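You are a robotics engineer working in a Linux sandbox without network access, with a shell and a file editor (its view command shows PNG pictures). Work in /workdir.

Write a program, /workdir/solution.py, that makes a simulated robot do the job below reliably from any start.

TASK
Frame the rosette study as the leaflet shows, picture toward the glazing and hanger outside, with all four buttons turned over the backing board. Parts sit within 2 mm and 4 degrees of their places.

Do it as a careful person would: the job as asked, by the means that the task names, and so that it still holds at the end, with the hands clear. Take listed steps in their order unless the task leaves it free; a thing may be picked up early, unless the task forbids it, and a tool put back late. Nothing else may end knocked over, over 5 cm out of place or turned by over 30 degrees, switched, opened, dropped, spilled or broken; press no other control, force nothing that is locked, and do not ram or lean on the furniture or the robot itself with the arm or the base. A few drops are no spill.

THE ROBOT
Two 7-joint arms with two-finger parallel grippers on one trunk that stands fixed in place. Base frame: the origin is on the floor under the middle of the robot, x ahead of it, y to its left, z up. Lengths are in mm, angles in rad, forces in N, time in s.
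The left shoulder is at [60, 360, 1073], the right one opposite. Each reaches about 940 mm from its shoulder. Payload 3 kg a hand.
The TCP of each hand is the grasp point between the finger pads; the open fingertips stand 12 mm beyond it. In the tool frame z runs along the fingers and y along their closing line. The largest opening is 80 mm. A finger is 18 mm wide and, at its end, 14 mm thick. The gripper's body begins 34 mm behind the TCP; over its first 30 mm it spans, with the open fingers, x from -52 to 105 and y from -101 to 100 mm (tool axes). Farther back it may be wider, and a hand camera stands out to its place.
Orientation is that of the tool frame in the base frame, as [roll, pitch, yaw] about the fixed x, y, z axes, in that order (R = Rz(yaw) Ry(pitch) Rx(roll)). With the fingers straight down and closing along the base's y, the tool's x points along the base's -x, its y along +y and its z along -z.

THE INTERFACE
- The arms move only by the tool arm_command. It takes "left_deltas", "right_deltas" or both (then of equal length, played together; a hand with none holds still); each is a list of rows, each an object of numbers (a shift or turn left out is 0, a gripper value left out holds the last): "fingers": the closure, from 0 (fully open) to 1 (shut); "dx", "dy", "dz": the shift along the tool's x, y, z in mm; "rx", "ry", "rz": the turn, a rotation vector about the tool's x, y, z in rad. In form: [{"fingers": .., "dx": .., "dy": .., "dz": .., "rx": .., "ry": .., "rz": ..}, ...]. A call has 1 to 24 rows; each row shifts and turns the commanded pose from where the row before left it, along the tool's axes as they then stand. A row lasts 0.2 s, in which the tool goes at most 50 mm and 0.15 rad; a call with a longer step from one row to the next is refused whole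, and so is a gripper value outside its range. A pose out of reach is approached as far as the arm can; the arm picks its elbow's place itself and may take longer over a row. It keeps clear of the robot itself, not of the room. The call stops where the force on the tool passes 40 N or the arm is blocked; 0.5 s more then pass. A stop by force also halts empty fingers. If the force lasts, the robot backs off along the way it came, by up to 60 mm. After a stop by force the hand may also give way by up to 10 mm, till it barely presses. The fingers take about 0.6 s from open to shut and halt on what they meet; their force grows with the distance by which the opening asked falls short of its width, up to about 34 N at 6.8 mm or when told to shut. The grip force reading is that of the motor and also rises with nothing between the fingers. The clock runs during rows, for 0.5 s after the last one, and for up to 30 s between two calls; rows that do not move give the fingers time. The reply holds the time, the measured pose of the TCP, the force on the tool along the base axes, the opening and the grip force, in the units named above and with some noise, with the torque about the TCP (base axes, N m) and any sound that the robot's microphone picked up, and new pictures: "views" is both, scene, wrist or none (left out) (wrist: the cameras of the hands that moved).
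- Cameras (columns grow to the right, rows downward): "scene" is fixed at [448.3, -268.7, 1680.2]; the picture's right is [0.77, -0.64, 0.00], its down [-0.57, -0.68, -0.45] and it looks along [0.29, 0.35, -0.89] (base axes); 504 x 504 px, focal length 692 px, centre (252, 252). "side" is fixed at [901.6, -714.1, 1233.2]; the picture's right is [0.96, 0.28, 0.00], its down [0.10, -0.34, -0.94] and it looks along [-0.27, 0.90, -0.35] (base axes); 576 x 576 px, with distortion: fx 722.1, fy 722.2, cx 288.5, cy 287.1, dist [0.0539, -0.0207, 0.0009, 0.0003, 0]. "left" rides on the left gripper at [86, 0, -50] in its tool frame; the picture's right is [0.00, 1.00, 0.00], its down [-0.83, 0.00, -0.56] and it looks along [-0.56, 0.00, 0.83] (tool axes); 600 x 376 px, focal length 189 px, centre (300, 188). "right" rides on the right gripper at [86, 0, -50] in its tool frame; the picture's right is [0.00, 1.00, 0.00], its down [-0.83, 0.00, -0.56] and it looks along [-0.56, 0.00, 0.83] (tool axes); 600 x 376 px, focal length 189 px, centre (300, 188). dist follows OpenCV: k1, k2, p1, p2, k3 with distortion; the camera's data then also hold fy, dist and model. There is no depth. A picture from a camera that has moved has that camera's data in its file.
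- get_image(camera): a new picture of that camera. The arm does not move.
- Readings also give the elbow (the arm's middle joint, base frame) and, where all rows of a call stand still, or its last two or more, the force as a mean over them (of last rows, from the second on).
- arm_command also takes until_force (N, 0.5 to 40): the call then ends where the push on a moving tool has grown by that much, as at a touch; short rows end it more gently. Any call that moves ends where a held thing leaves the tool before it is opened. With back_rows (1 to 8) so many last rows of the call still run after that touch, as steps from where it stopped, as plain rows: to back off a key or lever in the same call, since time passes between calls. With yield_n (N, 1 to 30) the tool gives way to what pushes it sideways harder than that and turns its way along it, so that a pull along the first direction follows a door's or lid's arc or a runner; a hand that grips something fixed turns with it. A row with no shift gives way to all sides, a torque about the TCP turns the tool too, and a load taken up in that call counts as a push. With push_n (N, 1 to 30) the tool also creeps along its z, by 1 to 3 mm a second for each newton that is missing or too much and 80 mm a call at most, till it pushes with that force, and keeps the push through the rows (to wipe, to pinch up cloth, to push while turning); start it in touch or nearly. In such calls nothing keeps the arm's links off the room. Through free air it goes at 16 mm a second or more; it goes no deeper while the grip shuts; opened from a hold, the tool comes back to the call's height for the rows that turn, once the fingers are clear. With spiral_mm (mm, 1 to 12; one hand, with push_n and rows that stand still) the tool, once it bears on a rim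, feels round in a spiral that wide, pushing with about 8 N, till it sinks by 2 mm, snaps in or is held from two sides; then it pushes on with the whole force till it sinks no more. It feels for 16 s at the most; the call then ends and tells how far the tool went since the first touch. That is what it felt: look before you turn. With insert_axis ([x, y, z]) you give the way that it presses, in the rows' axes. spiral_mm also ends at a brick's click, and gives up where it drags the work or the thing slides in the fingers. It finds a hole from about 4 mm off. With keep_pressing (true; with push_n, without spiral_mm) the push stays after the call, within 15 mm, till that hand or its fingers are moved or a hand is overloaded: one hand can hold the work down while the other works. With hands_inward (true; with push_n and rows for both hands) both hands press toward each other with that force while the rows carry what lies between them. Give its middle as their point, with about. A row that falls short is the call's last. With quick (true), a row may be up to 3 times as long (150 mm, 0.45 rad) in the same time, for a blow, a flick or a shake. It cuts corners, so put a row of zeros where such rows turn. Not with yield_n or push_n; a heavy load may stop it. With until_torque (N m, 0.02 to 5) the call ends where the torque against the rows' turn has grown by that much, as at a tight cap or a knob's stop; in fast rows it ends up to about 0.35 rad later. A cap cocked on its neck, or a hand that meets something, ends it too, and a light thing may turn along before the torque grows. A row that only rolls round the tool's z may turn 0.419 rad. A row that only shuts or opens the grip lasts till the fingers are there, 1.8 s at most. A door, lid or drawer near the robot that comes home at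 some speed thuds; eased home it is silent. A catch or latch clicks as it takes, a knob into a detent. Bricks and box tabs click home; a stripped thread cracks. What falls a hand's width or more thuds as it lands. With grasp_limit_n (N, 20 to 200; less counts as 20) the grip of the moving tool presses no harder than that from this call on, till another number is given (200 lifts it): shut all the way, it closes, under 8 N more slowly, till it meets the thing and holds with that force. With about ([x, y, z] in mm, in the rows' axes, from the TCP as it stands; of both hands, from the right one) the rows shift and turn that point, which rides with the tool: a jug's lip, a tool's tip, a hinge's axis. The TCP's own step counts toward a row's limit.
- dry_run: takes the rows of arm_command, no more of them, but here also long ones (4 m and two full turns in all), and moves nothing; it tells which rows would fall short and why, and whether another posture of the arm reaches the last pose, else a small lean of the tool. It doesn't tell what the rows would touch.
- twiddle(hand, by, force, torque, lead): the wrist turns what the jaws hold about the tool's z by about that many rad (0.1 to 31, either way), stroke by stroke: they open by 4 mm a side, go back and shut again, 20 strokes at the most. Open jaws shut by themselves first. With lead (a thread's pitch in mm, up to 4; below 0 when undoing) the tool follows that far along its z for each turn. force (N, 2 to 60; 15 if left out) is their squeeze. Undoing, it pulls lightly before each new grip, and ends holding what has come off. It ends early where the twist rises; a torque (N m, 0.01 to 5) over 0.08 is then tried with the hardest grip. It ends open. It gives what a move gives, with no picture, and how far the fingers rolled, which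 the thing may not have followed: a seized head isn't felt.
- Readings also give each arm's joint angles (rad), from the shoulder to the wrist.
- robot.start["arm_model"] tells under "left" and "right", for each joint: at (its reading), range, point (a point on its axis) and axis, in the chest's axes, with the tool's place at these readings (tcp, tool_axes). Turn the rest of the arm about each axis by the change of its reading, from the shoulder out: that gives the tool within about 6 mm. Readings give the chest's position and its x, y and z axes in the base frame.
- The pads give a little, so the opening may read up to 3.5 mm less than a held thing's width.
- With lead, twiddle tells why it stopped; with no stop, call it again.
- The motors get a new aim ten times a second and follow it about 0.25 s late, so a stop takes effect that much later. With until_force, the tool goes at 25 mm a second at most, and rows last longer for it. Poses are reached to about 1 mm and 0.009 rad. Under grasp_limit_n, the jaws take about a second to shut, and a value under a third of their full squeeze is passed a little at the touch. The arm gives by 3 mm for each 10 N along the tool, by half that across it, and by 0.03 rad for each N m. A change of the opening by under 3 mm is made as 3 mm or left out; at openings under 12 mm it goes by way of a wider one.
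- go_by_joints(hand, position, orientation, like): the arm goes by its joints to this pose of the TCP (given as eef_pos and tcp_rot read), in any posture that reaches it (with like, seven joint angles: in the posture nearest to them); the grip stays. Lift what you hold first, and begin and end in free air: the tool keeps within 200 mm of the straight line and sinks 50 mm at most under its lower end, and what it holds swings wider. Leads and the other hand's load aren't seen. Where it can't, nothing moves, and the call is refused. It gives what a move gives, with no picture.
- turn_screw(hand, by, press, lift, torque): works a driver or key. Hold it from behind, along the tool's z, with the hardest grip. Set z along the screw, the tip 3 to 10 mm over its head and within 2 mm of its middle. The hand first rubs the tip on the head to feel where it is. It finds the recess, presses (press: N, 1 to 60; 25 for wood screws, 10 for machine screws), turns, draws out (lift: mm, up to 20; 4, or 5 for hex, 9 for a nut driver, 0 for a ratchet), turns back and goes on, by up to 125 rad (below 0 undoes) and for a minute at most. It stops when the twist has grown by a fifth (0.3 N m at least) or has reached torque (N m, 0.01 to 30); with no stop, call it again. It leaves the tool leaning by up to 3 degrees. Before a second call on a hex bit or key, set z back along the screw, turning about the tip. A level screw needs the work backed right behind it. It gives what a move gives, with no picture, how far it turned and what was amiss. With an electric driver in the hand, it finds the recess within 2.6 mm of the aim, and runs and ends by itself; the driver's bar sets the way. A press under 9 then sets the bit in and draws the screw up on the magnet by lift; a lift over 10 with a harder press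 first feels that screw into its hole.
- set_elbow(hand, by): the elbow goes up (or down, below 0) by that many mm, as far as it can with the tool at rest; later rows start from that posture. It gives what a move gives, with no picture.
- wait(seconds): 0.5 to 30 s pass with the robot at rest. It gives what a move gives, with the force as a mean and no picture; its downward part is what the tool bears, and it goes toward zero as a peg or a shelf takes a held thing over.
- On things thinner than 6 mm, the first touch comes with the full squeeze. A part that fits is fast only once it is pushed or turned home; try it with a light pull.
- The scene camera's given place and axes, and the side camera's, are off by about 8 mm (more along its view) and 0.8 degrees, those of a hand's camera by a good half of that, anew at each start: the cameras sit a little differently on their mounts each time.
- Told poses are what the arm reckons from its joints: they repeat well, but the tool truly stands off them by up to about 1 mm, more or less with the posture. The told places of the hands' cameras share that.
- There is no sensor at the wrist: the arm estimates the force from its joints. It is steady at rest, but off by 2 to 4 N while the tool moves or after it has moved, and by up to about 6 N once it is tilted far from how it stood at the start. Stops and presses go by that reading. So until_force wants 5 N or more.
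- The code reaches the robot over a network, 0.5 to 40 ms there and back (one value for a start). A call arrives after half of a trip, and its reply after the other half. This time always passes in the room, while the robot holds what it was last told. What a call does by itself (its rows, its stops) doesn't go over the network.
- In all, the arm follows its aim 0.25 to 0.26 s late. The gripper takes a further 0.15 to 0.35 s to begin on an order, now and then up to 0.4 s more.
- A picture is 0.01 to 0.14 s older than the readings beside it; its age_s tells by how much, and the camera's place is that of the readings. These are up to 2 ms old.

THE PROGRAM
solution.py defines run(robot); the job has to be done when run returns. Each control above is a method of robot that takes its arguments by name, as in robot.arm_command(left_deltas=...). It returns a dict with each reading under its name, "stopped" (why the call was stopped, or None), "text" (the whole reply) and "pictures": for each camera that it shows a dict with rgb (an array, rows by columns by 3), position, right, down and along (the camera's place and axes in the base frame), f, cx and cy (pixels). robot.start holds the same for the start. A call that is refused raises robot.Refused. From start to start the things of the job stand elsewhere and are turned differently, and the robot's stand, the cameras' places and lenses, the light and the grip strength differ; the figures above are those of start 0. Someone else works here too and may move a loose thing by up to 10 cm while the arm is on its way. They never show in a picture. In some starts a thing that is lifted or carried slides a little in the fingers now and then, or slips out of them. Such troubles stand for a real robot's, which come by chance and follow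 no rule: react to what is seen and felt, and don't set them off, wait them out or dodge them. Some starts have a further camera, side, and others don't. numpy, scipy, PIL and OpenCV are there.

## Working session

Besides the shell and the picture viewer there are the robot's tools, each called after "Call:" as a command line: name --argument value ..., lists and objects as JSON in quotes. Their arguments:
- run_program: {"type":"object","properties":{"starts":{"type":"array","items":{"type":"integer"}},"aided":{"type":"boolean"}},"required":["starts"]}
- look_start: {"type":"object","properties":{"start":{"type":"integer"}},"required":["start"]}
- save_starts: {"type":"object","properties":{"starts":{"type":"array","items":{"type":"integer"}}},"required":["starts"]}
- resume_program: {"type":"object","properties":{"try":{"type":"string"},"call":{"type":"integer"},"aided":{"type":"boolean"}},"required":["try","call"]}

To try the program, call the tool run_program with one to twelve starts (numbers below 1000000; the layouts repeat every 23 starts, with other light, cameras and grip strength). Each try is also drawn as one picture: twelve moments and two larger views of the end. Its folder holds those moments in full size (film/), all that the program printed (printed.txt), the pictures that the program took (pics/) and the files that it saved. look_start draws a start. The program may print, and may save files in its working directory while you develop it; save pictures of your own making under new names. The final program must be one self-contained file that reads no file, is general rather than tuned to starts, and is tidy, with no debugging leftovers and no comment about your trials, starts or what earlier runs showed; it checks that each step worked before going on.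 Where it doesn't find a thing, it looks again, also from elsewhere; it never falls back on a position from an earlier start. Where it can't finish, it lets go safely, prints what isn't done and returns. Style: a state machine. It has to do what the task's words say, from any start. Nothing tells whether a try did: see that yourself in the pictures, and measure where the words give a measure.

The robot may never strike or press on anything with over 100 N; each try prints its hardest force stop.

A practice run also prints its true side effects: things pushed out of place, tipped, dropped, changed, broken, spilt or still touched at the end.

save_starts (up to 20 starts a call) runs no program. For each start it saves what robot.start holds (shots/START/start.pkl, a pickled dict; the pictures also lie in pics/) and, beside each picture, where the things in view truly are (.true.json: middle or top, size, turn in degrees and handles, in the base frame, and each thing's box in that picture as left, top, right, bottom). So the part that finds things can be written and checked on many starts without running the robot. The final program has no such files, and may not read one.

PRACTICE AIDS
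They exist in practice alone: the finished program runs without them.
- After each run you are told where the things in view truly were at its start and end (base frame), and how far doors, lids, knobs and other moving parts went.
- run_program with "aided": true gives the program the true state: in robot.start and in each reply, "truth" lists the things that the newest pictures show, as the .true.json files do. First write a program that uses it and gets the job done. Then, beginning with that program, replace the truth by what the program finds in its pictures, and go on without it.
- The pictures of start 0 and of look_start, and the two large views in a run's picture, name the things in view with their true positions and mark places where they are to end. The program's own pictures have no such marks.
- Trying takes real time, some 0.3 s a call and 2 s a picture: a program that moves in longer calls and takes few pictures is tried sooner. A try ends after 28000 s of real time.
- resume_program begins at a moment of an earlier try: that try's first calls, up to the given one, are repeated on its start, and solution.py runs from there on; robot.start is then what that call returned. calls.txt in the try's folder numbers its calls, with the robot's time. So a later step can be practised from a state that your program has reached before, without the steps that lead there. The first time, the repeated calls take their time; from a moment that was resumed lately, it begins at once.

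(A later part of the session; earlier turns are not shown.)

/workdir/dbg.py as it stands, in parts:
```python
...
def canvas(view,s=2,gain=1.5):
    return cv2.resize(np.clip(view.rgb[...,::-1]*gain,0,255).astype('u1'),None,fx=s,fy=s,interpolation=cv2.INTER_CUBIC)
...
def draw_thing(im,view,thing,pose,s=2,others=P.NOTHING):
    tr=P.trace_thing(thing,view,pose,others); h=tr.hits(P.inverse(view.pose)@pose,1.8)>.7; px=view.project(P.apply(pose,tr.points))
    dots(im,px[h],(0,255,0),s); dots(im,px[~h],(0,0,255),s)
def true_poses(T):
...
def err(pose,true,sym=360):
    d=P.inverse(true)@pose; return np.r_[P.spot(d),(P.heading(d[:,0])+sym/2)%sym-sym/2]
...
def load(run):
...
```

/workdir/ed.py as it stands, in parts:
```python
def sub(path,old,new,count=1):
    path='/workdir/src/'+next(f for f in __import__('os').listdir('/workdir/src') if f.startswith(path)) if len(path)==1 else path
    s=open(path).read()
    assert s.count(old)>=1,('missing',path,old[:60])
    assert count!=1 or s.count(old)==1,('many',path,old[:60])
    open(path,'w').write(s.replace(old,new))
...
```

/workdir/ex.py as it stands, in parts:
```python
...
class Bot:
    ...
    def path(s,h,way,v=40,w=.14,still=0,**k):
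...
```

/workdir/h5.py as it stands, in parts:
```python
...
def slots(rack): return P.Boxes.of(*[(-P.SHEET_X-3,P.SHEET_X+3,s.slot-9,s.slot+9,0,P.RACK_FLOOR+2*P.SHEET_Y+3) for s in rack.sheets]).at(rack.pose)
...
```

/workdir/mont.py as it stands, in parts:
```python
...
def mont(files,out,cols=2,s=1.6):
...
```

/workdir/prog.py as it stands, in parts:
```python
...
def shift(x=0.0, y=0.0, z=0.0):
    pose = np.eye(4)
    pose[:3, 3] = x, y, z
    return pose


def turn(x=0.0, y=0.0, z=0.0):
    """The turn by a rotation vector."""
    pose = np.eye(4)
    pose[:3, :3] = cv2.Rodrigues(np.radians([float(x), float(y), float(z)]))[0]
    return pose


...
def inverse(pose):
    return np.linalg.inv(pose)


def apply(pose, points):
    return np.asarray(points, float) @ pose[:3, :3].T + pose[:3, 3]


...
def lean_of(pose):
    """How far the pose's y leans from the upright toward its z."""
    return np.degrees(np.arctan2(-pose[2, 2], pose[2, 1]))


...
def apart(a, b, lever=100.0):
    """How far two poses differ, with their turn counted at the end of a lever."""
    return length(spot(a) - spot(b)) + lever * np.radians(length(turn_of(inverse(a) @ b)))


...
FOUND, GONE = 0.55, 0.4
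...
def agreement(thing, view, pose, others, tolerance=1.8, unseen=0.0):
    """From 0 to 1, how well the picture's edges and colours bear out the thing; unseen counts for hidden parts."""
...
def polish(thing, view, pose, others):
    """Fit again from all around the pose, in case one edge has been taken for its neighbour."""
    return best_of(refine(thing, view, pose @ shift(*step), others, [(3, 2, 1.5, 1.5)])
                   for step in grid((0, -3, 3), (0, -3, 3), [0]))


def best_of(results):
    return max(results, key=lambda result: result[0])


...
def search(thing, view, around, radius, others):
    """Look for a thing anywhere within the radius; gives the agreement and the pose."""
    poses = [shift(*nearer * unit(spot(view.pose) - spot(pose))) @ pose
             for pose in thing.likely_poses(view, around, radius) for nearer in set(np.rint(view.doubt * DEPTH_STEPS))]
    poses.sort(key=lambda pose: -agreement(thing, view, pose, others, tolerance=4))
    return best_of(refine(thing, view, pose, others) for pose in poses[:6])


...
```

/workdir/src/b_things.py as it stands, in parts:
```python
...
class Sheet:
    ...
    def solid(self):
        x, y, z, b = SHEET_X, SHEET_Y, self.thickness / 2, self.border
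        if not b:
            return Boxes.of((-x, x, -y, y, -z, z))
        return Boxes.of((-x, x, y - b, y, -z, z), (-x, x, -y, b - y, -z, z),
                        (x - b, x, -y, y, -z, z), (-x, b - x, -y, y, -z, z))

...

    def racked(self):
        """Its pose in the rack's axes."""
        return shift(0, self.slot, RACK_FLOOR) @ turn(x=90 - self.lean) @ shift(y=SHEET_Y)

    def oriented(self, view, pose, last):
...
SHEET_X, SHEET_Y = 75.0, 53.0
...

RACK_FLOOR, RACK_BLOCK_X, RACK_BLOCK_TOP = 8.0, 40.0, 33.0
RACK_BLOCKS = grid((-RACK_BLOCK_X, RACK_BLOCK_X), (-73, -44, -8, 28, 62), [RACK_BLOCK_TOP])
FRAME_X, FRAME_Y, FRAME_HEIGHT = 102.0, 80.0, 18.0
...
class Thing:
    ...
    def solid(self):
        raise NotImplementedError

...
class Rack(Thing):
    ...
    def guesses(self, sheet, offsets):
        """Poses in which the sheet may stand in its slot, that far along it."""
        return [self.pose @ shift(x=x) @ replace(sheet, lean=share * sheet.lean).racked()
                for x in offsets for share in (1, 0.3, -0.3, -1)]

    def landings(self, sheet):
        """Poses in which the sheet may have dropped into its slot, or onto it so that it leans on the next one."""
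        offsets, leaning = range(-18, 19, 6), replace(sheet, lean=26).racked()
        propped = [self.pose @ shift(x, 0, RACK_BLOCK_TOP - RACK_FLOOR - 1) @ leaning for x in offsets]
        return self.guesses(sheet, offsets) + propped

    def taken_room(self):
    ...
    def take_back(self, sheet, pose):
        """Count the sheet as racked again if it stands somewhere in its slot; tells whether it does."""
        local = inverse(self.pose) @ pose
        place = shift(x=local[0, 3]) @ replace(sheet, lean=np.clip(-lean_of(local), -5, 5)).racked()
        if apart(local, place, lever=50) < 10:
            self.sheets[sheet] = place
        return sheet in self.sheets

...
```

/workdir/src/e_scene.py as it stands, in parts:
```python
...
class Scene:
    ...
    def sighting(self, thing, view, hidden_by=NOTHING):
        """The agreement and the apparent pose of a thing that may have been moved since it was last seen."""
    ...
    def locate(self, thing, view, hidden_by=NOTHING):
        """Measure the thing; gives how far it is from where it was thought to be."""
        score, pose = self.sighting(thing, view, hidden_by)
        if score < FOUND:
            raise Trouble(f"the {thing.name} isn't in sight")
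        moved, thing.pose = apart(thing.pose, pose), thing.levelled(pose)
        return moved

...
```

```bash
cd /workdir && cat src/a_geometry.py src/d_arm.py; cat dbg.py lift.py
```

```text
"""Frame the rosette study: pane, mount, study and backing board, then the four buttons.

A hand takes each sheet from the rack by its top edge and stands it in the frame's rebate.  The fingers
open, the hand's camera checks how the sheet leans there, and it is lowered on one finger like a lid.
Each button is pinched by its fin, pressed down and twisted over the board.  A rack or frame that is
out of reach or hemmed in is first drawn aside, and put back at the end.  A sheet that slips from the
fingers is looked for, and taken up again or slid into the frame where it lies so that this can be done.

Lengths are in mm, angles in degrees, and poses are 4 x 4 matrices in the base frame.
"""
import itertools
from collections import Counter
from contextlib import contextmanager, suppress
from dataclasses import dataclass, field, replace
from enum import Enum, auto

import cv2
import numpy as np
from scipy.optimize import least_squares
from scipy.spatial.transform import Rotation


# ---------------------------------------------------------------------------------------- geometry

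def shift(x=0.0, y=0.0, z=0.0):
    pose = np.eye(4)
    pose[:3, 3] = x, y, z
    return pose


def turn(x=0.0, y=0.0, z=0.0):
    """The turn by a rotation vector."""
    pose = np.eye(4)
    pose[:3, :3] = cv2.Rodrigues(np.radians([float(x), float(y), float(z)]))[0]
    return pose


def nudge(six):
    return shift(*six[:3]) @ turn(*six[3:6])


def inverse(pose):
    return np.linalg.inv(pose)


def apply(pose, points):
    return np.asarray(points, float) @ pose[:3, :3].T + pose[:3, 3]


def spot(pose):
    return pose[:3, 3]


def turn_of(pose):
    return np.degrees(Rotation.from_matrix(pose[:3, :3]).as_rotvec())


def heading(vector):
    return np.degrees(np.arctan2(vector[1], vector[0]))


def lean_of(pose):
    """How far the pose's y leans from the upright toward its z."""
    return np.degrees(np.arctan2(-pose[2, 2], pose[2, 1]))


def wrap(angle, period=360):
    return (angle + period / 2) % period - period / 2


def length(vectors):
    return np.linalg.norm(vectors, axis=-1)


def unit(vectors):
    return vectors / np.maximum(length(vectors), 1e-9)[..., None]


def apart(a, b, lever=100.0):
    """How far two poses differ, with their turn counted at the end of a lever."""
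    return length(spot(a) - spot(b)) + lever * np.radians(length(turn_of(inverse(a) @ b)))


def grid(xs, ys, zs):
    return np.stack(np.meshgrid(xs, ys, zs, indexing="ij"), -1).reshape(-1, 3).astype(float)


def rectangle(half_x, half_y, z):
    """The four sides (+x, +y, -x, -y) of a level rectangle, counter-clockwise."""
    corners = np.array([[half_x, -half_y, z], [half_x, half_y, z], [-half_x, half_y, z], [-half_x, -half_y, z]])
    return np.stack([corners, np.roll(corners, -1, 0)], 1).astype(float)


class Boxes:
    """A solid made of oriented boxes."""

    def __init__(self, centres, axes, halves):
        self.centres, self.axes, self.halves = centres, axes, halves

    @classmethod
    def of(cls, *spans):
        """Each span is (x from, x to, y from, y to, z from, z to)."""
        spans = np.array(spans, float).reshape(-1, 3, 2)
        return cls(spans.mean(2), np.tile(np.eye(3), (len(spans), 1, 1)), np.ptp(spans, axis=2) / 2)

    @classmethod
    def beam(cls, start, end, radius):
        z = unit(end - start)
        x = unit(np.cross(z, np.eye(3)[np.argmin(abs(z))]))
        halves = [[radius, radius, length(end - start) / 2 + radius / 2]]
        return cls((start + end)[None] / 2, np.stack([x, np.cross(z, x), z], 1)[None], np.array(halves))

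    def __add__(self, other):
        return Boxes(np.vstack([self.centres, other.centres]), np.vstack([self.axes, other.axes]),
                     np.vstack([self.halves, other.halves]))

    def at(self, pose):
        return Boxes(apply(pose, self.centres), pose[:3, :3] @ self.axes, self.halves)

    def grown(self, margin):
        return Boxes(self.centres, self.axes, self.halves + margin)

    def corners(self):
        local = grid((-1, 1), (-1, 1), (-1, 1))[None] * self.halves[:, None]
        return (self.centres[:, None] + local @ self.axes.transpose(0, 2, 1)).reshape(-1, 3)

    def gap(self, other, enough=100.0):
        """A lower bound of the distance to another solid (separating axes); negative where they overlap."""
        offsets = other.centres[None] - self.centres[:, None]
        i, j = np.nonzero(length(offsets) - length(self.halves)[:, None] - length(other.halves) < enough)
        if not len(i):
            return enough
        mine, theirs = self.axes[i].transpose(0, 2, 1), other.axes[j].transpose(0, 2, 1)
        crossed = unit(np.cross(mine[:, :, None], theirs[:, None]).reshape(-1, 9, 3) + 1e-6)
        lines = np.concatenate([mine, theirs, crossed], 1)
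        gaps = (abs(lines @ offsets[i, j, :, None]) - abs(lines @ self.axes[i]) @ self.halves[i, :, None]
                - abs(lines @ other.axes[j]) @ other.halves[j, :, None])
        return min(enough, gaps.max(1).min())

    def hides(self, eye, points):
        """Which points lie behind this solid as seen from the eye."""
        start = (eye - self.centres)[:, None] @ self.axes
        ray = (points - eye) @ self.axes + 1e-9
        halves = self.halves[:, None] - 0.2
        a, b = (-halves - start) / ray, (halves - start) / ray
        enter, leave = np.minimum(a, b).max(2), np.maximum(a, b).min(2)
        return ((enter < leave) & (enter > 0) & (enter < 1)).any(0)

    def outline(self, eye):
        """The longer edges that show from the eye: silhouettes, and creases between broad faces."""
        lines = []
        for centre, axes, half in zip(self.centres, self.axes, self.halves):
            seen_from = (eye - centre) @ axes
            for k in np.nonzero(half > 6)[0]:
                others = [(k + 1) % 3, (k + 2) % 3]
                for signs in itertools.product((-1, 1), repeat=2):
                    faces = np.sum(signs * seen_from[others] > half[others])
                    if faces == 1 or (faces == 2 and half[others].min() > 5):
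                        middle = centre + axes[:, others] @ (signs * half[others])
                        lines.append([middle - axes[:, k] * half[k], middle + axes[:, k] * half[k]])
        return np.array(lines).reshape(-1, 2, 3)


NOTHING = Boxes.of()


# -------------------------------------------------------------------------------------------- arms

DOWN = turn(y=180)
FULL_OPENING, PRESS_OPENING, PICK_OPENING, HANDLE_PLAY = 80.0, 60.0, 20.0, 14.0
FINGERTIP, UPPER_ARM, FOREARM = 12.4, 327.0, 393.0
ELBOW_UP = [0.0, -0.8, 0.0, 2.5, 0.0, 1.4, -0.8]
HAND = Boxes.of((-24, 24, -101, 101, -60, -34), (-34, 34, -103, 103, -110, -60), (-52, 0, -22, 22, -100, -36),
                (0, 100, -20, 20, -100, -42), (100, 118, -20, 20, -90, -52),
                (-75, 75, -75, 75, -165, -110), (-55, 55, -55, 55, -300, -165))
PALM = Boxes.of((-20, 20, -101, 101, -60, -36))
JAW_SWEEP = Boxes.of((-9, 9, -40, 40, -8, 12))
FAST, STEADY, GENTLE, CREEP = 200.0, 70.0, 30.0, 10.0
ROW_TIME, ROW_TURN, MOST_ROWS = 0.2, 8.0, 24
TOUCH_FORCE, TOUCH_DEPTH = 6.0, 3.0
CLEARANCE, MOST_LAG = 20.0, 10.0


class Trouble(Exception):
    """A step didn't work."""


def fingers(opening):
    spans = []
    for side in (-1, 1):
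        face = side * opening / 2
        spans += [(-9, 9, face, face + side * 14, -8, 12), (-10, 10, face + side * 3, face + side * 20, -20, -8),
                  (-10, 10, face + side * 3, face + side * 27, -36, -20)]
    return Boxes.of(*spans)


def row(before, after):
    step = inverse(before) @ after
    return dict(zip(("dx", "dy", "dz", "rx", "ry", "rz"), [*spot(step).tolist(), *np.radians(turn_of(step)).tolist()]))


def rows_along(poses):
    return [row(before, after) for before, after in zip(poses, poses[1:])]


def straight(start, end, stride):
    """Poses along the straight way, at most one row apart."""
    way, swing = spot(end) - spot(start), turn_of(inverse(start) @ end)
    count = int(max(length(way) / stride, length(swing) / ROW_TURN) - 1e-6) + 1
    return [shift(*way * share) @ start @ turn(*swing * share) for share in np.arange(1, count + 1) / count]


class Arm:
    """One arm, with the pose that it was last told (aim) and the true mounting of its camera."""

    def __init__(self, robot, side):
        self.robot, self.side, self.reply = robot, side, robot.start
        self.shoulder = np.add(robot.start["chest position"], robot.start["arm_model"][side]["point"][0])
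        self.outward = np.sign(self.shoulder[1])
        self.parking = shift(*self.shoulder + [290, 170 * self.outward, 70]) @ turn(z=-50 * self.outward) @ DOWN
        self.aim = self.pose
        self.mounting = None
        self.load = NOTHING

    @property
    def pose(self):
        pose = shift(*self.reply[f"{self.side}_eef_pos"])
        pose[:3, :3] = Rotation.from_euler("xyz", self.reply[f"{self.side}_tcp_rot"]).as_matrix()
        return pose

    @property
    def opening(self):
        return self.reply[f"{self.side}_opening"]

    def blockers(self, camera):
        if camera == self.side:
            return (fingers(self.opening).grown(1.5) + PALM).at(self.pose)
        elbow, wrist = np.array(self.reply[f"{self.side}_elbow"]), apply(self.pose, [0, 0, -210])
        return ((fingers(self.opening) + HAND).at(self.pose)
                + Boxes.beam(self.shoulder, elbow, 75) + Boxes.beam(elbow, wrist, 75))

    def easy_yaw(self, place):
        """The hand's yaw over this place with the wrist in the middle of its range."""
        return heading(place - self.shoulder) - 45 * self.outward

    def posture(self, pose):
        """A pose as place, lean about x and y, and the yaw by which the wrist gets there."""
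        lean = unit(np.cross([0, 0, -1], pose[:3, 2])) * np.degrees(np.arccos(np.clip(-pose[2, 2], -1, 1)))
        middle = self.easy_yaw(spot(pose))
        return np.array([*spot(pose), *lean[:2], middle + wrap(heading(-(turn(*-lean) @ pose)[:, 0]) - middle)])

    def strain(self, pose):
        """0 for an easy pose, and 1 where the arm is nearly stretched or folded, or the wrist nearly at its end."""
        flange = apply(pose, [0, 0, -207]) - self.shoulder
        along = flange @ pose[:3, 2]
        across = length(flange - along * pose[:3, 2]) - 88
        stretch = np.hypot(along, across)
        at_wrist = np.arccos(min(1.0, (stretch ** 2 + FOREARM ** 2 - UPPER_ARM ** 2) / (2 * stretch * FOREARM)))
        bend = np.degrees(np.arctan2(across, along) - at_wrist)
        twist = abs(self.posture(pose)[5] - self.easy_yaw(spot(pose)))
        return max(0.0, (stretch - 605) / 94, (290 - stretch) / 90, (38 - bend) / 42, (twist - 100) / 52)

    def reaches(self, poses):
        poses = [poses[i] for i in np.unique(np.linspace(0, len(poses) - 1, MOST_ROWS).round().astype(int))]
        rows = rows_along([self.aim] + poses)
        return "every row is in reach" in self.robot.dry_run(**{f"{self.side}_deltas": rows})["text"]

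    def play(self, rows, **options):
        """Gives why the rows ended early, or None."""
        for first in range(0, len(rows), MOST_ROWS):
            self.reply = self.robot.arm_command(**{f"{self.side}_deltas": rows[first:first + MOST_ROWS]}, **options)
            if self.reply["stopped"] or "out of reach" in self.reply["text"]:
                self.aim = self.pose
                return self.reply["stopped"] or "out of reach"
        return None

    def follow(self, poses, speed=STEADY):
        way = [self.aim]
        for pose in poses:
            way += straight(way[-1], pose, speed * ROW_TIME)
        self.aim = way[-1]
        why = self.play(rows_along(way) + [{}])
        if not why and apart(self.aim, self.pose) > MOST_LAG:
            why = self.play([{}] * 8)
        if why or apart(self.aim, self.pose) > MOST_LAG:
            self.aim = self.pose
            raise Trouble(why or f"the {self.side} hand fell short")

    def trim(self):
        """Make up for what friction has left the tool short of its aim."""
        for _ in range(2):
            if apart(self.aim, self.pose) > 0.7:
                self.play([row(self.pose, self.aim), {}])

    def touch(self, goal):
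        """Creep toward the goal until the tool meets something; gives how far it stays short."""
        start = self.aim
        way = [start] + straight(start, goal, CREEP * ROW_TIME)
        stopped = self.play(rows_along(way), until_force=TOUCH_FORCE)
        back = unit(spot(start) - spot(goal))
        short = (spot(self.pose) - spot(goal)) @ back
        self.aim = shift(*back * short) @ goal if stopped else goal
        return short

    def feel(self, pose, way, leeway):
        """How far before this pose the tool meets something; a touch sooner than the leeway is tried again."""
        for _ in range(3):
            early = self.touch(shift(*TOUCH_DEPTH * way) @ pose) - TOUCH_DEPTH
            if early < leeway:
                break
        return early

    def wipe(self, goal):
        """Creep to the goal while pressing lightly on what the fingertips touch."""
        self.play(rows_along([self.aim] + straight(self.aim, goal, CREEP * ROW_TIME)), push_n=TOUCH_FORCE)
        self.aim = self.pose

    def set_opening(self, *openings):
        self.play([{"fingers": 1 - opening / FULL_OPENING} for opening in openings])

    def holds(self, width):
        return max(0.5, width - 3.5) < self.opening < width + 2

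    def grasp(self, width, what):
        self.set_opening(0)
        if not self.holds(width):
            raise Trouble(f"the fingers shut to {self.opening} mm, which isn't the {what}")

    def withdraw(self):
        """Let go of anything but a load, and back away from the table as far as the arm reaches."""
        if self.load is NOTHING and self.opening < PICK_OPENING:
            self.set_opening(self.opening + HANDLE_PLAY)
        if self.pose[2, 3] < TABLE_Z + 190:
            with suppress(Trouble):
                self.follow([self.pose @ shift(z=-60)])

    def rise(self):
        """Go up over all things on the table, and in toward the shoulder if the arm is stretched."""
        out = (spot(self.aim) - self.shoulder)[:2]
        back = unit(out) * (np.clip(length(out), 380, 600) - length(out))
        up = max(0.0, self.parking[2, 3] - self.aim[2, 3])
        self.follow([shift(*back / 4, up / 2) @ self.aim, shift(*back, up) @ self.aim], FAST)

    def is_wound_up(self):
        return abs(self.reply[f"{self.side}_joint angles"][2]) > 1.8

    def unwind(self):
        """Go to the parking place by the joints, into the posture with the elbow up."""
        with suppress(Trouble):
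            self.rise()
        if self.pose[2, 3] < self.parking[2, 3] - 130:
            raise Trouble(f"the {self.side} hand can't rise")
        angles = Rotation.from_matrix(self.parking[:3, :3]).as_euler("xyz")
        self.reply = self.robot.go_by_joints(hand=self.side, position=spot(self.parking).tolist(),
                                             orientation=angles.tolist(), like=ELBOW_UP)
        self.aim = self.pose if self.reply["stopped"] else self.parking

    def routes(self, goal):
        """Ways to the goal, the lower first: straight or raised, turning on the way or last, or drawn inward."""
        start, end = self.posture(self.aim), self.posture(goal)
        corners = [[start, end]]
        detours = itertools.product((0, 20, 45, 90, 150, 230), (0, 25, 70, 160))
        for lift, back in sorted(detours, key=lambda detour: detour[0] + 1.5 * detour[1]):
            vias = np.array([start, end])
            vias[:, :2] += back * unit(self.shoulder[:2] - vias[:, :2])
            vias[:, 2] = max(vias[:, 2].max(), vias[:, 2].min() + lift)
            corners += [[start, *vias, end], [start, vias[0], np.r_[vias[1, :3], start[3:]], vias[1], end]]
        for points in corners:
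            postures = []
                count = int(max(length((b - a)[:3]) / (FAST * ROW_TIME), length((b - a)[3:]) / (0.95 * ROW_TURN))) + 1
                postures += list(np.linspace(a, b, count + 1)[1:])
            yield [shift(*p[:3]) @ turn(p[3], p[4]) @ turn(z=p[5]) @ DOWN for p in postures]

    def free_route(self, goal, obstacles):
        body = HAND + fingers(self.opening) + self.load
        margin = min(body.at(end).gap(obstacles, CLEARANCE) for end in (self.aim, goal)) - 2
        strain = max(self.strain(self.aim), self.strain(goal), 0.9) + 0.1
        for route in self.routes(goal):
            if all(body.at(pose).gap(obstacles, CLEARANCE) > margin and self.strain(pose) < strain for pose in route):
                if self.reaches(route):
                    return route
        return None

    def travel(self, goal, obstacles):
        """Go through free air, by way of a better posture if need be."""
        route = None if self.is_wound_up() else self.free_route(goal, obstacles)
        if not route:
            self.unwind()
            route = self.free_route(goal, obstacles)
        if not route:
            raise Trouble(f"the {self.side} hand has no free way")
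        self.follow(route, FAST)


import numpy as np, cv2
import prog as P
def canvas(view,s=2,gain=1.5):
    return cv2.resize(np.clip(view.rgb[...,::-1]*gain,0,255).astype('u1'),None,fx=s,fy=s,interpolation=cv2.INTER_CUBIC)
def dots(im,px,col,s,r=1):
    for u in (px+.5)*s-.5:
        if abs(u).max()<1e4: cv2.circle(im,tuple(np.round(u*16).astype(int)),int(r*16),col,-1,cv2.LINE_AA,4)
def draw_thing(im,view,thing,pose,s=2,others=P.NOTHING):
    tr=P.trace_thing(thing,view,pose,others); h=tr.hits(P.inverse(view.pose)@pose,1.8)>.7; px=view.project(P.apply(pose,tr.points))
    dots(im,px[h],(0,255,0),s); dots(im,px[~h],(0,0,255),s)
def true_poses(T):
    o={}
    t=T.get('picture frame')
    if t: o['picture frame']=P.shift(*t['centre'][:2],778)@P.turn(z=t['yaw'])
    t=T.get('framing rack')
    if t: o['framing rack']=P.shift(*t['centre'][:2],760)@P.turn(z=t['yaw'])
    else:
        t=T.get('backing board')
        if t: o['framing rack']=P.shift(*t['centre'][:2],760)@P.turn(z=t['yaw'])@P.shift(y=-49.4)
    t=T.get('framing leaflet')
    if t: o['leaflet']=P.shift(*t['centre'][:2],760)@P.turn(z=t['yaw'])@P.shift(y=-96.5)
    return o
def err(pose,true,sym=360):
    d=P.inverse(true)@pose; return np.r_[P.spot(d),(P.heading(d[:,0])+sym/2)%sym-sym/2]
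def draw_sheet(im,view,sheet,pose,s=2):
    lines=sheet.edges(P.apply(P.inverse(pose),P.spot(view.pose))); tr=P.Trace(view,pose,lines,np.zeros(len(lines),bool),P.NOTHING,3)
    h=tr.hits(P.inverse(view.pose)@pose,1.8)>.8; px=view.project(P.apply(pose,tr.points))
    dots(im,px[h],(255,255,0),s); dots(im,px[~h],(255,0,255),s)
def load(run):
    import pickle,glob
    o={}
    for b in pickle.load(open(glob.glob(f'/workdir/runs/{run}*/log.pkl')[0],'rb')):
        d=pickle.loads(b); t=d['told']
        v=P.View(d['cam'],dict(rgb=d['rgb'],position=t[:3,3],right=t[:3,0],down=t[:3,1],along=t[:3,2],f=d['focal'],cx=d['centre'][0]+.5,cy=d['centre'][1]+.5),None if np.allclose(t,d['pose']) else P.inverse(t)@d['pose'],P.Boxes(**d['blockers']))
        v.d=d; v.no=d['no']; sc=v.scene=P.Scene()
        for th,p in zip(sc.things,d['things']): th.pose=p
        sc.frame.sheets=list(P.SHEETS[:d['framed']]); sc.rack.sheets={q:q.racked() for q in P.SHEETS[4-d['racked']:]}; sc.frame.turned=d['turned']
        o[d['no']]=v
    return o
"""practice only: lets the sheet go late in the lift, and logs all four views of the search."""
import zlib,numpy as np,dev as D,prog as P
def make(robot,times=(3,0,0,0),upto=1,allviews=True):
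    rng=np.random.default_rng(zlib.crc32(robot.start['pictures']['scene']['rgb'].tobytes())); left=list(times)
    def hook(P,D):
        lift=P.Job.lift; choose=P.Job.choose
        P.Job.choose=lambda j: P.State.FINISH if len(j.frame.sheets)>=upto else choose(j)
        def l(j,plan):
            k=P.SHEETS.index(plan.sheet); arm=plan.arm
            if not left[k] or plan is not j.plan: return lift(j,plan)
            left[k]-=1; play=arm.play
            def p(rows,**o):
                if len(rows)<4: return play(rows,**o)
                del arm.play
                rows=[dict(r) for r in rows+[{}]]; i=int(rng.choice((0,0,1,1,2))); rows[i]['fingers']=.9
                D.out('NOTE drop',k,'row',i); play(rows); arm.set_opening(0); arm.aim=arm.pose
                return 'the held thing left the tool'
            arm.play=p
            return lift(j,plan)
        P.Job.lift=l
    return hook
def run(robot): 
    hook=make(robot)
    def h(P,D): hook(P,D); P.MOST_TROUBLES=4
    D.run(robot,h)
def collect(robot):
    hook=make(robot,times=(3,0,0,0))
    def h(P,D):
        hook(P,D); count=[0]
        def seek(j):
            arm,f=j.plan.arm,j.fallen; ns=[]; arm.set_opening(80); count[0]+=1
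            for tw,height in ((70,30),(-70,30),(0,90),(110,150)):
                ns.append(j.overlook(arm,P.spot(f.levelled(f.pose))+[0,0,height+30],tw*arm.outward).no)
            t=D.T[f.sheet.name]; loc=P.apply(P.inverse(j.rack.pose),t['centre'])
            D.out('NOTE case',ns,loc,t['yaw'],t['tilt'],t['foot_top_z']); np.save(f'last{ns[0]}.npy',f.pose)
            if abs(loc[2]-61)>1 or abs(loc[1]-f.sheet.slot)>7 or count[0]==3: return P.State.FINISH
            j.rack.sheets[f.sheet]=P.shift(x=loc[0])@f.sheet.racked(); f.pose=None
            return P.State.CHOOSE
        P.Job.seek=seek; P.Job.finish=lambda j: None; P.print=lambda *a: D.out('PRINT',*a)
    D.run(robot,h)
def each(robot):
    hook=make(robot,times=(1,1,1,1),upto=4)
    def h(P,D): hook(P,D); P.print=lambda *a: D.out('PRINT',*a)
    D.run(robot,h)
```

```bash
cd /workdir && cat > k1.py <<'EOF'
import dbg,prog as P,numpy as np,mont,itertools,time
from dataclasses import replace
ims=[]
for run,nos in (('042_start1110',(83,100)),('042_start1112',(95,113))):
    V=dbg.load(run)
    for n in nos:
        v=V[n]; sc=v.scene; r=sc.rack
        print(run,n,v.camera,[ (s.name,np.round(P.apply(P.inverse(r.pose),v.d['truth'][s.name]['centre']),1), v.d['truth'][s.name]['tilt']) for s in r.sheets if s.name in v.d['truth']])
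        t=time.time(); s,p=sc.sighting(r,v); print(s,time.time()-t,dbg.err(p,dbg.true_poses(v.d['truth'])['framing rack']))
        im=dbg.canvas(v); dbg.draw_thing(im,v,r,p); ims.append(im)
mont.mont(ims,'m.png',2,0.8)
EOF
python3 k1.py; cat dev.py | head -80; cat sm.py
```

```text
042_start1110 83 right [('window mount', array([ -0.4, -29.7,  61. ]), 87), ('rosette study', array([-0.4,  9.2, 61. ]), 90), ('backing board', array([-0.5, 45.9, 61. ]), 90)]
0.49309579767602985 1.270461082458496 [-0.1510128  -0.87567775 -0.00597856  0.43386908]
042_start1110 100 right [('window mount', array([ -3.1, -24.1,  61. ]), 87), ('rosette study', array([-2.4, 14.8, 61. ]), 90), ('backing board', array([-1.7, 51.5, 61. ]), 90)]
0.4956382519558522 1.2967784404754639 [-0.32485944 -0.45661536 -0.01069749  0.45892895]
042_start1112 95 right [('window mount', array([  0.1, -29.2,  61. ]), 88), ('rosette study', array([-0.5,  6.1, 61. ]), 86), ('backing board', array([-0.2, 46.4, 61. ]), 90)]
0.410070981511904 1.1991751194000244 [ 2.22677599 -1.93466513 -0.00790542 -0.51910906]
042_start1112 113 right [('window mount', array([ -4.6, -17.2,  61. ]), 88), ('rosette study', array([-4.8, 18.1, 61. ]), 86), ('backing board', array([-4. , 58.4, 61. ]), 90)]
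0.45210764090961225 1.2432668209075928 [ 0.23646092 -1.21172713 -0.11160061  0.30170877]
"""Development wrapper: runs prog.py and logs what it does (and the truth, when aided) to out.txt, log.pkl, d*.jpg."""
import sys,pickle,time,traceback,os
import numpy as np, cv2
import prog as P, dbg
np.set_printoptions(precision=1,suppress=True,linewidth=190)
Q=[]; T={}; FRESH=set(); LOG=[]; S=dict(n=0,t=0,job=None)
def out(*a): print(f"[{S['n']:3} {S['t']:5.0f}]",*a,file=S['f'])
class Spy:
    def __init__(s,r): s._r=r; s.start=r.start; s.Refused=r.Refused; s.note(r.start)
    def note(s,r):
        if r.get('pictures'):
            FRESH.clear()
            for t in r.get('truth',[]): T[t['name']]=t; FRESH.add(t['name'])
        S['t']=r.get('time',S['t'])
        if 'left_joint angles' in r: Q.append((S['n'],r['right_joint angles'],r['left_joint angles'],r['right_eef_pos'],r['left_eef_pos'],r['right_tcp_rot'],r['left_tcp_rot']))
    def __getattr__(s,name):
        def call(**k):
            r=getattr(s._r,name)(**k); S['n']+=1; s.note(r)
            ex=[l for l in r['text'].split('\n') if not l.startswith(('time','left_','right_','chest','left j','right j','every row','stops so far')) and 'as much as was asked' not in l and l.strip()]
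            if ex and name!='get_image': out('  !',name,' | '.join(ex)[:300])
            return r
        return call
def tr(name):
    t=T.get(name); return '' if name not in FRESH else f"true {t['centre']} yaw {t['yaw']} tilt {t['tilt']} z {t['foot_top_z']}"
def wrapm(cls,name,after=None,before=None):
    f=getattr(cls,name)
    def g(*a,**k):
        if before: before(*a,**k)
        r=f(*a,**k)
        if after: after(r,*a,**k)
        return r
    setattr(cls,name,g)
def desc(p):
    if isinstance(p,P.SheetPlan): return f"{p.sheet.name} {p.arm.side} u{p.hold()[0,3]:.0f} g{np.degrees(np.arcsin(p.grip[1,0])):.0f} h{p.hinge}"
    if isinstance(p,P.RaisePlan): return f"{desc(p.then)} up{p.then.upturned} bite{p.bite} {p.lean}"
    if isinstance(p,P.SlidePlan): return f'{p.arm.side} yaw{p.yaw} by {six(P.inverse(p.start)@p.goal)}'
    if isinstance(p,P.ButtonPlan): return f"{p.arm.side} B{p.index}"
    if isinstance(p,P.DragPlan): return f"{p.thing.name} {p.arm.side} by {(P.spot(p.goal)-P.spot(p.thing.pose))[:2]} h{P.spot(p.handle)[:2]}"
    return str(type(p).__name__)
def six(p): return np.r_[P.spot(p),P.turn_of(p)]
def pic(v):
    if not hasattr(v,'im'): v.im=dbg.canvas(v,2,1.4)
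    return v.im
def save(v): cv2.imwrite(f'd{v.no:03}.jpg',v.im)
def install():
    for st in P.State:
        n=st.name.lower()
        if n!='choose': wrapm(P.Job,n,before=lambda j,n=n: out(n.upper(),desc(j.plan) if n in('pick','button','drag','tip_up','slide') else ''))
    def view(v,j,cam):
        v.no=S['n']; LOG.append(pickle.dumps(dict(no=v.no,cam=cam,rgb=v.raw,told=v.told,pose=v.pose,focal=v.focal,centre=v.centre,blockers=vars(v.blockers),truth={k:T[k] for k in FRESH},things=[t.pose for t in j.scene.things],framed=len(j.frame.sheets),racked=len(j.rack.sheets),turned=list(j.frame.turned))))
    wrapm(P.View,'__init__',after=lambda r,v,c,p,*a: setattr(v,'raw',p['rgb']))
    wrapm(P.Job,'view',view)
    def sight(r,sc,th,v,hb=P.NOTHING):
        if S.get('watch') and r[0]<.7: return
        tp=dbg.true_poses({k:T[k] for k in FRESH}).get(th.name)
        out(f'  see {th.name[-5:]} {r[0]:.2f} moved {P.apart(r[1],th.pose):.1f}', 'err %s'%dbg.err(r[1],tp,th.symmetry) if tp is not None else P.spot(r[1]))
        dbg.draw_thing(pic(v),v,th,r[1],2,sc.solid(th)+hb); save(v)
    wrapm(P.Scene,'sighting',sight)
    wrapm(P.Scene,'is_gone',lambda r,s,t,v: r and out('NOTE gone',t.name))
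    wrapm(P.Frame,'read_buttons',lambda r,f,v: r and out('NOTE buttons read',np.array(f.turned)))
    def surv(r,sc,th,*a):
        tp=dbg.true_poses(T).get(th.name)
        if not r or tp is None or P.length(dbg.err(th.pose,tp,th.symmetry))>8: out('  survey',th.name,r,'' if not r else ('err',dbg.err(th.pose,tp,th.symmetry)) if tp is not None else P.spot(th.pose))
    wrapm(P.Scene,'survey',surv)
    SC=[]
    wrapm(P,'fit_standing',lambda r,*a: SC.append(r[0]))
    def fs(r,sheet,v,*a):
        out(f'  sheet {r[0]:.2f} at',P.spot(r[1]),tr(sheet.name),f'margin {SC[-1]-SC[-2]:.2f}')
        dbg.draw_sheet(pic(v),v,sheet,r[1]); save(v)
    wrapm(P,'find_sheet',fs)
    FS={}
    def fit_s(r,sheet,vs,*a):
        if r[0]>FS.get('r',[-1])[0] or FS['vs'][-1] is not vs[-1]: flush(vs); FS.update(r=r,sheet=sheet,vs=list(vs),t=tr(sheet.name))
    def flush(vs=None):
        if FS and (vs is None or FS['vs'][-1] is not vs[-1]):
            (sc,p),sh=FS['r'],FS['sheet']; out(f'NOTE fallen {sc:.2f}',P.spot(p),f'yaw {P.heading(p[:,0]):.0f} tilt {np.degrees(np.arccos(abs(p[2,2]))):.0f}',FS['t'])
            for v in FS['vs']: v.im=dbg.canvas(v,2,1.4); dbg.draw_sheet(v.im,v,sh,p); save(v)
            FS.clear()
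    wrapm(P,'fit_sheet',fit_s); wrapm(P,'best_of',lambda r,*a: flush())
    wrapm(P.Arm,'unwind',before=lambda a: out('NOTE unwind',a.side,a.reply[a.side+'_joint angles']))
"""compact summary of dev runs: python3 sm.py 012"""
import sys,glob,re
for d in sorted(glob.glob(f'/workdir/runs/{sys.argv[1]}*')):
    o=d.split('/')[-1]+':'; see={}; st=''
    for l in open(d+'/out.txt'):
        t=l[12:].strip(); n=l[1:4].strip()
        if 'dry_run' in t: see.setdefault('dry',[]).append(0); continue
        if m:=re.match(r'see +(\w+) (\S+) moved (\S+)',t):
            see.setdefault(m[1],[]).append(float(m[2]))
            if float(m[3])>25 and st!='CALIBRATE': o+=f' <{m[1]} moved {m[3]} #{n}>'
        elif t.startswith('sheet'): see.setdefault('sheet',[]).append(float(t.split()[1]))
        elif m:=re.match(r'PICK \w+ (\w+) (\w)\w+ (.*)',t): o+=f'\n  #{n} {m[1]} {m[2]} {m[3]}'
        elif t.startswith('leaning'): o+=' L'+','.join(t[8:].strip('[]').split())
        elif t.startswith('touch'): o+=(' T' if st=='STAND' else ' P')+t.split()[2]
        elif t.startswith('mounting'): o+=' '+re.sub(r' +',' ',t[9:].split(']')[0])+']'
        elif t.startswith('BUTTON'): o+=' '+t[7]+t[-2:]
        elif t.startswith(('DRAG','PRINT','!','NOTE','TIP_UP','SLIDE')): o+=f'\n  #{n} '+t[:130]
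        elif t.startswith('real'): o+=f'\n  {l[:11]} {t}'
        elif not l.startswith('[') : o+='\n'+l.rstrip()[:150]
        if t[:4].isupper() and t[:4] not in('PRIN','NOTE'): st=t.split()[0]
    print(o,{k:(min(v) if k!='dry' else len(v)) for k,v in see.items()})
```

View /workdir/m.png

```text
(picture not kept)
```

```bash
cd /workdir && cat ed.py build.sh && grep -h "see  *rack" runs/04[0-2]*/out.txt runs/03[0-5]*/out.txt | awk '{for(i=1;i<=NF;i++) if($i=="rack") printf "%.1f\n", $(i+1)-0.0499}' | sort | uniq -c; grep -n "relean\|read_leans" src/*.py
```

```text
def sub(path,old,new,count=1):
    path='/workdir/src/'+next(f for f in __import__('os').listdir('/workdir/src') if f.startswith(path)) if len(path)==1 else path
    s=open(path).read()
    assert s.count(old)>=1,('missing',path,old[:60])
    assert count!=1 or s.count(old)==1,('many',path,old[:60])
    open(path,'w').write(s.replace(old,new))
def between(path,start,end,new):
    """replace from start (inclusive) up to end (exclusive)"""
    path='/workdir/src/'+next(f for f in __import__('os').listdir('/workdir/src') if f.startswith(path)) if len(path)==1 else path
    s=open(path).read(); assert s.count(start)==1,(s.count(start),start)
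    i=s.index(start); j=s.index(end,i+1) if end else len(s)
    open(path,'w').write(s[:i]+new+s[j:])
#!/bin/bash
cd /workdir; cat src/*.py > prog.py; python3 -m py_compile prog.py
      4 0.3
     14 0.4
     11 0.5
     24 0.6
    161 0.7
    135 0.8
      2 0.9
```

```bash
cd /workdir && cat > /tmp/e.py <<'EOF'
import sys; sys.path.insert(0,'/workdir')
from ed import *
sub('b','''    def racked(self):
        """Its pose in the rack's axes."""
        return shift(0, self.slot, RACK_FLOOR) @ turn(x=90 - self.lean) @ shift(y=SHEET_Y)
''','''    def racked(self, x=0.0, lean=None):
        """Its pose in the rack's axes, that far along its slot and at that lean or its usual one."""
        return shift(x, self.slot, RACK_FLOOR) @ turn(x=90 - (self.lean if lean is None else lean)) @ shift(y=SHEET_Y)
''')
sub('b','''        return [self.pose @ shift(x=x) @ replace(sheet, lean=share * sheet.lean).racked()
                for x in offsets for share in (1, 0.3, -0.3, -1)]
''','''        return [self.pose @ sheet.racked(x, share * sheet.lean) for x in offsets for share in (1, 0.3, -0.3, -1)]
''')
sub('b','''        offsets, leaning = range(-18, 19, 6), replace(sheet, lean=26).racked()
        propped = [self.pose @ shift(x, 0, RACK_BLOCK_TOP - RACK_FLOOR - 1) @ leaning for x in offsets]
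        return self.guesses(sheet, offsets) + propped
''','''        offsets, on_blocks = range(-18, 19, 6), self.pose @ shift(z=RACK_BLOCK_TOP - RACK_FLOOR - 1)
        return self.guesses(sheet, offsets) + [on_blocks @ sheet.racked(x, lean=26) for x in offsets]
''')
sub('b','''        place = shift(x=local[0, 3]) @ replace(sheet, lean=np.clip(-lean_of(local), -5, 5)).racked()
''','''        place = sheet.racked(local[0, 3], np.clip(-lean_of(local), -RACK_PLAY, RACK_PLAY))
''')
sub('b','''RACK_FLOOR, RACK_BLOCK_X, RACK_BLOCK_TOP = 8.0, 40.0, 33.0
''','''RACK_FLOOR, RACK_BLOCK_X, RACK_BLOCK_TOP, RACK_PLAY = 8.0, 40.0, 33.0, 5.0
''')
sub('c','''def best_of(results):''','''def refit_leans(rack, view, pose, others):
    """Fit the rack with each sheet at the lean that shows best, as a knock tips them in their slots."""
    def score_with(sheet, place):
        rack.sheets[sheet] = place
        return agreement(rack, view, pose, others, tolerance=3)

    before = dict(rack.sheets)
    for _ in range(2):
        for sheet, place in before.items():
            places = [sheet.racked(place[0, 3], lean) for lean in np.linspace(-RACK_PLAY, RACK_PLAY, 21)]
            rack.sheets[sheet] = max(places, key=partial(score_with, sheet))
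        score, pose = polish(rack, view, pose, others)
    if score < FOUND:
        rack.sheets = before
    return score, pose


def best_of(results):''')
sub('a','''from enum import Enum, auto
''','''from enum import Enum, auto
from functools import partial
''')
sub('e','''        score, pose = self.sighting(thing, view, hidden_by)
        if score < FOUND:
''','''        score, pose = self.sighting(thing, view, hidden_by)
        if thing is self.rack and score < FOUND + 0.1:
            score, pose = refit_leans(thing, view, pose, self.solid(thing))
        if score < FOUND:
''')
EOF
python3 /tmp/e.py && ./build.sh && cat > k2.py <<'EOF'
import dbg,prog as P,numpy as np,mont,time,glob,re,sys
from multiprocessing import Pool
np.set_printoptions(precision=1,suppress=True)
def job(d):
    run=d.split('/')[-1]; o=[]
    nos=[int(l[1:4]) for l in open(d+'/out.txt') if (m:=re.search(r'see +rack (\S+)',l)) and float(m[1])<.67]
    if not nos: return o
    V=dbg.load(run)
    for n in nos[:7]:
        if n not in V: continue
        v=V[n]; sc=v.scene; r=sc.rack; tp=dbg.true_poses(v.d['truth']).get('framing rack')
        s,p=sc.sighting(r,v); t=time.time(); s2,p2=P.refit_leans(r,v,p,sc.solid(r))
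        o.append(f"{run} {n} {s:.2f}->{s2:.2f} {time.time()-t:.1f}s {dbg.err(p,tp) if tp is not None else ''} {dbg.err(p2,tp) if tp is not None else ''} {np.array([-P.lean_of(q) for q in r.sheets.values()])}")
        # wrong poses
        w=[]
        for off in (P.shift(0,36),P.shift(0,-36),P.shift(16,0),P.shift(-16,0),P.shift(0,8),P.shift(0,-8),P.turn(z=180)):
            r.sheets={q:q.racked() for q in r.sheets}
            a,q=P.polish(r,v,p2@off,sc.solid(r)); b,q=P.refit_leans(r,v,q,sc.solid(r))
            if P.apart(q,p2)>5: w.append(round(b,2))
        o[-1]+=f' wrong {max(w):.2f}'
    return o
if __name__=='__main__':
    with Pool(4) as p:
        for o in p.imap(job,sorted(glob.glob('/workdir/runs/042*'))): print('\n'.join(o),flush=True)
EOF
nproc; OMP_NUM_THREADS=1 timeout 550 python3 k2.py
```

```text
2
042_start1110 83 0.49->0.80 4.1s [-0.2 -0.9 -0.   0.4] [-0.3 -0.8 -0.   0.4] [-2.5  0.   0. ] wrong 0.46
042_start1110 100 0.50->0.77 3.8s [-0.3 -0.5 -0.   0.5] [-0.4 -0.5 -0.1  0.6] [-2.5 -1.   0.5] wrong 0.43
042_start1110 117 0.49->0.80 4.2s [ 0.2 -5.3 -0.   0.3] [-0.2 -0.7 -0.   0.4] [-2.5  0.5  0. ] wrong 0.33
042_start1110 134 0.48->0.54 3.1s [-0.3 -4.9 -0.   0.6] [-0.  -4.8 -0.1  0.5] [4.6 2.8 2.7] wrong 0.42
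042_start1110 151 0.50->0.74 3.1s [ 0.2 -1.1 -0.   0.1] [-0.4 -1.1 -0.1  0.2] [-2.5  0.   0. ] wrong 0.39
042_start1110 170 0.52->0.77 2.0s [ 0.9 -1.1 -0.  -0. ] [ 0.1 -1.  -0.   0.3] [-2.5  0.5  0. ] wrong 0.37
042_start1110 178 0.50->0.80 2.0s [-0.2 -1.1 -0.   0.3] [-0.5 -1.1 -0.   0.4] [-2.5  0.5  0. ] wrong 0.34
042_start1111 50 0.64->0.66 4.3s [-0.7  0.7 -0.  -0.1] [-0.7  0.8 -0.1 -0. ] [4.5 2.5 2.5] wrong 0.40
042_start1112 95 0.41->0.72 4.3s [ 2.2 -1.9 -0.  -0.5] [ 0.2 -1.8 -0.1  0.4] [-1.5 -2.5  0.5] wrong 0.28
042_start1112 113 0.45->0.80 4.5s [ 0.2 -1.2 -0.1  0.3] [ 0.1 -1.3 -0.2  0.2] [-2.  -2.5  0.5] wrong 0.57
042_start1112 131 0.45->0.53 4.1s [ 0.3 -6.  -0.1  0.5] [ 0.5 -6.1 -0.2  0.3] [4.6 2.8 2.7] wrong 0.56
042_start1112 149 0.46->0.79 3.2s [ 0.3 -1.4 -0.1  0.4] [ 0.2 -1.4 -0.1  0.2] [-2.  -2.5  0.5] wrong 0.41
042_start1112 180 0.50->0.83 3.9s [-0.9  0.2 -0.2  0.4] [-1.   0.2 -0.2  0.2] [-2.  -2.5  0.5] wrong 0.52
042_start1112 188 0.36->0.46 2.0s [-4.3 -2.7 -0.1  4.4] [-3.6 -1.9 -0.1  3.3] [4.6 2.8 2.7] wrong 0.81
042_start1112 205 0.50->0.83 2.0s [ 1.   0.5 -0.2 -0.1] [-0.8  0.4 -0.2  0.2] [-2.  -2.5  0.5] wrong 0.45
042_start1113 43 0.64->0.81 4.2s [ 0.1 -3.  -0.  -0.4] [-0.3 -2.4 -0.1 -0.3] [1. 1. 1.] wrong 0.47
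042_start1113 47 0.60->0.62 6.1s [-1.1 -7.2 -0.2  0.1] [-1.6 -7.7 -0.2 -0.4] [1.  4.5 5.  4.5] wrong 0.85
042_start1113 69 0.61->0.83 4.7s [-0.  -2.  -0.  -0.3] [-0.5 -1.8 -0.1  0.1] [1.  0.5 0.5] wrong 0.68
042_start1113 73 0.60->0.71 4.3s [-0.8 -4.8  0.   0.1] [-1.1 -5.2 -0.   0.1] [0.  2.5 3.  3. ] wrong 0.85


042_start1116 84 0.64->0.82 4.3s [ 0.9 -1.1 -0.   0.3] [ 0.7 -0.8 -0.1  0.1] [0.  0.5 0.5] wrong 0.66
042_start1116 165 0.66->0.80 2.2s [ 0.3 -0.1 -0.  -0.8] [ 1.4  0.5 -0.   0.1] [-3.5  3. ] wrong 0.57
042_start1117 167 0.55->0.54 1.2s [   0.3  -53.4   -0.1 -179.7] [  -0.   -52.9   -0.1 -179.7] [2.7] wrong 0.39
```

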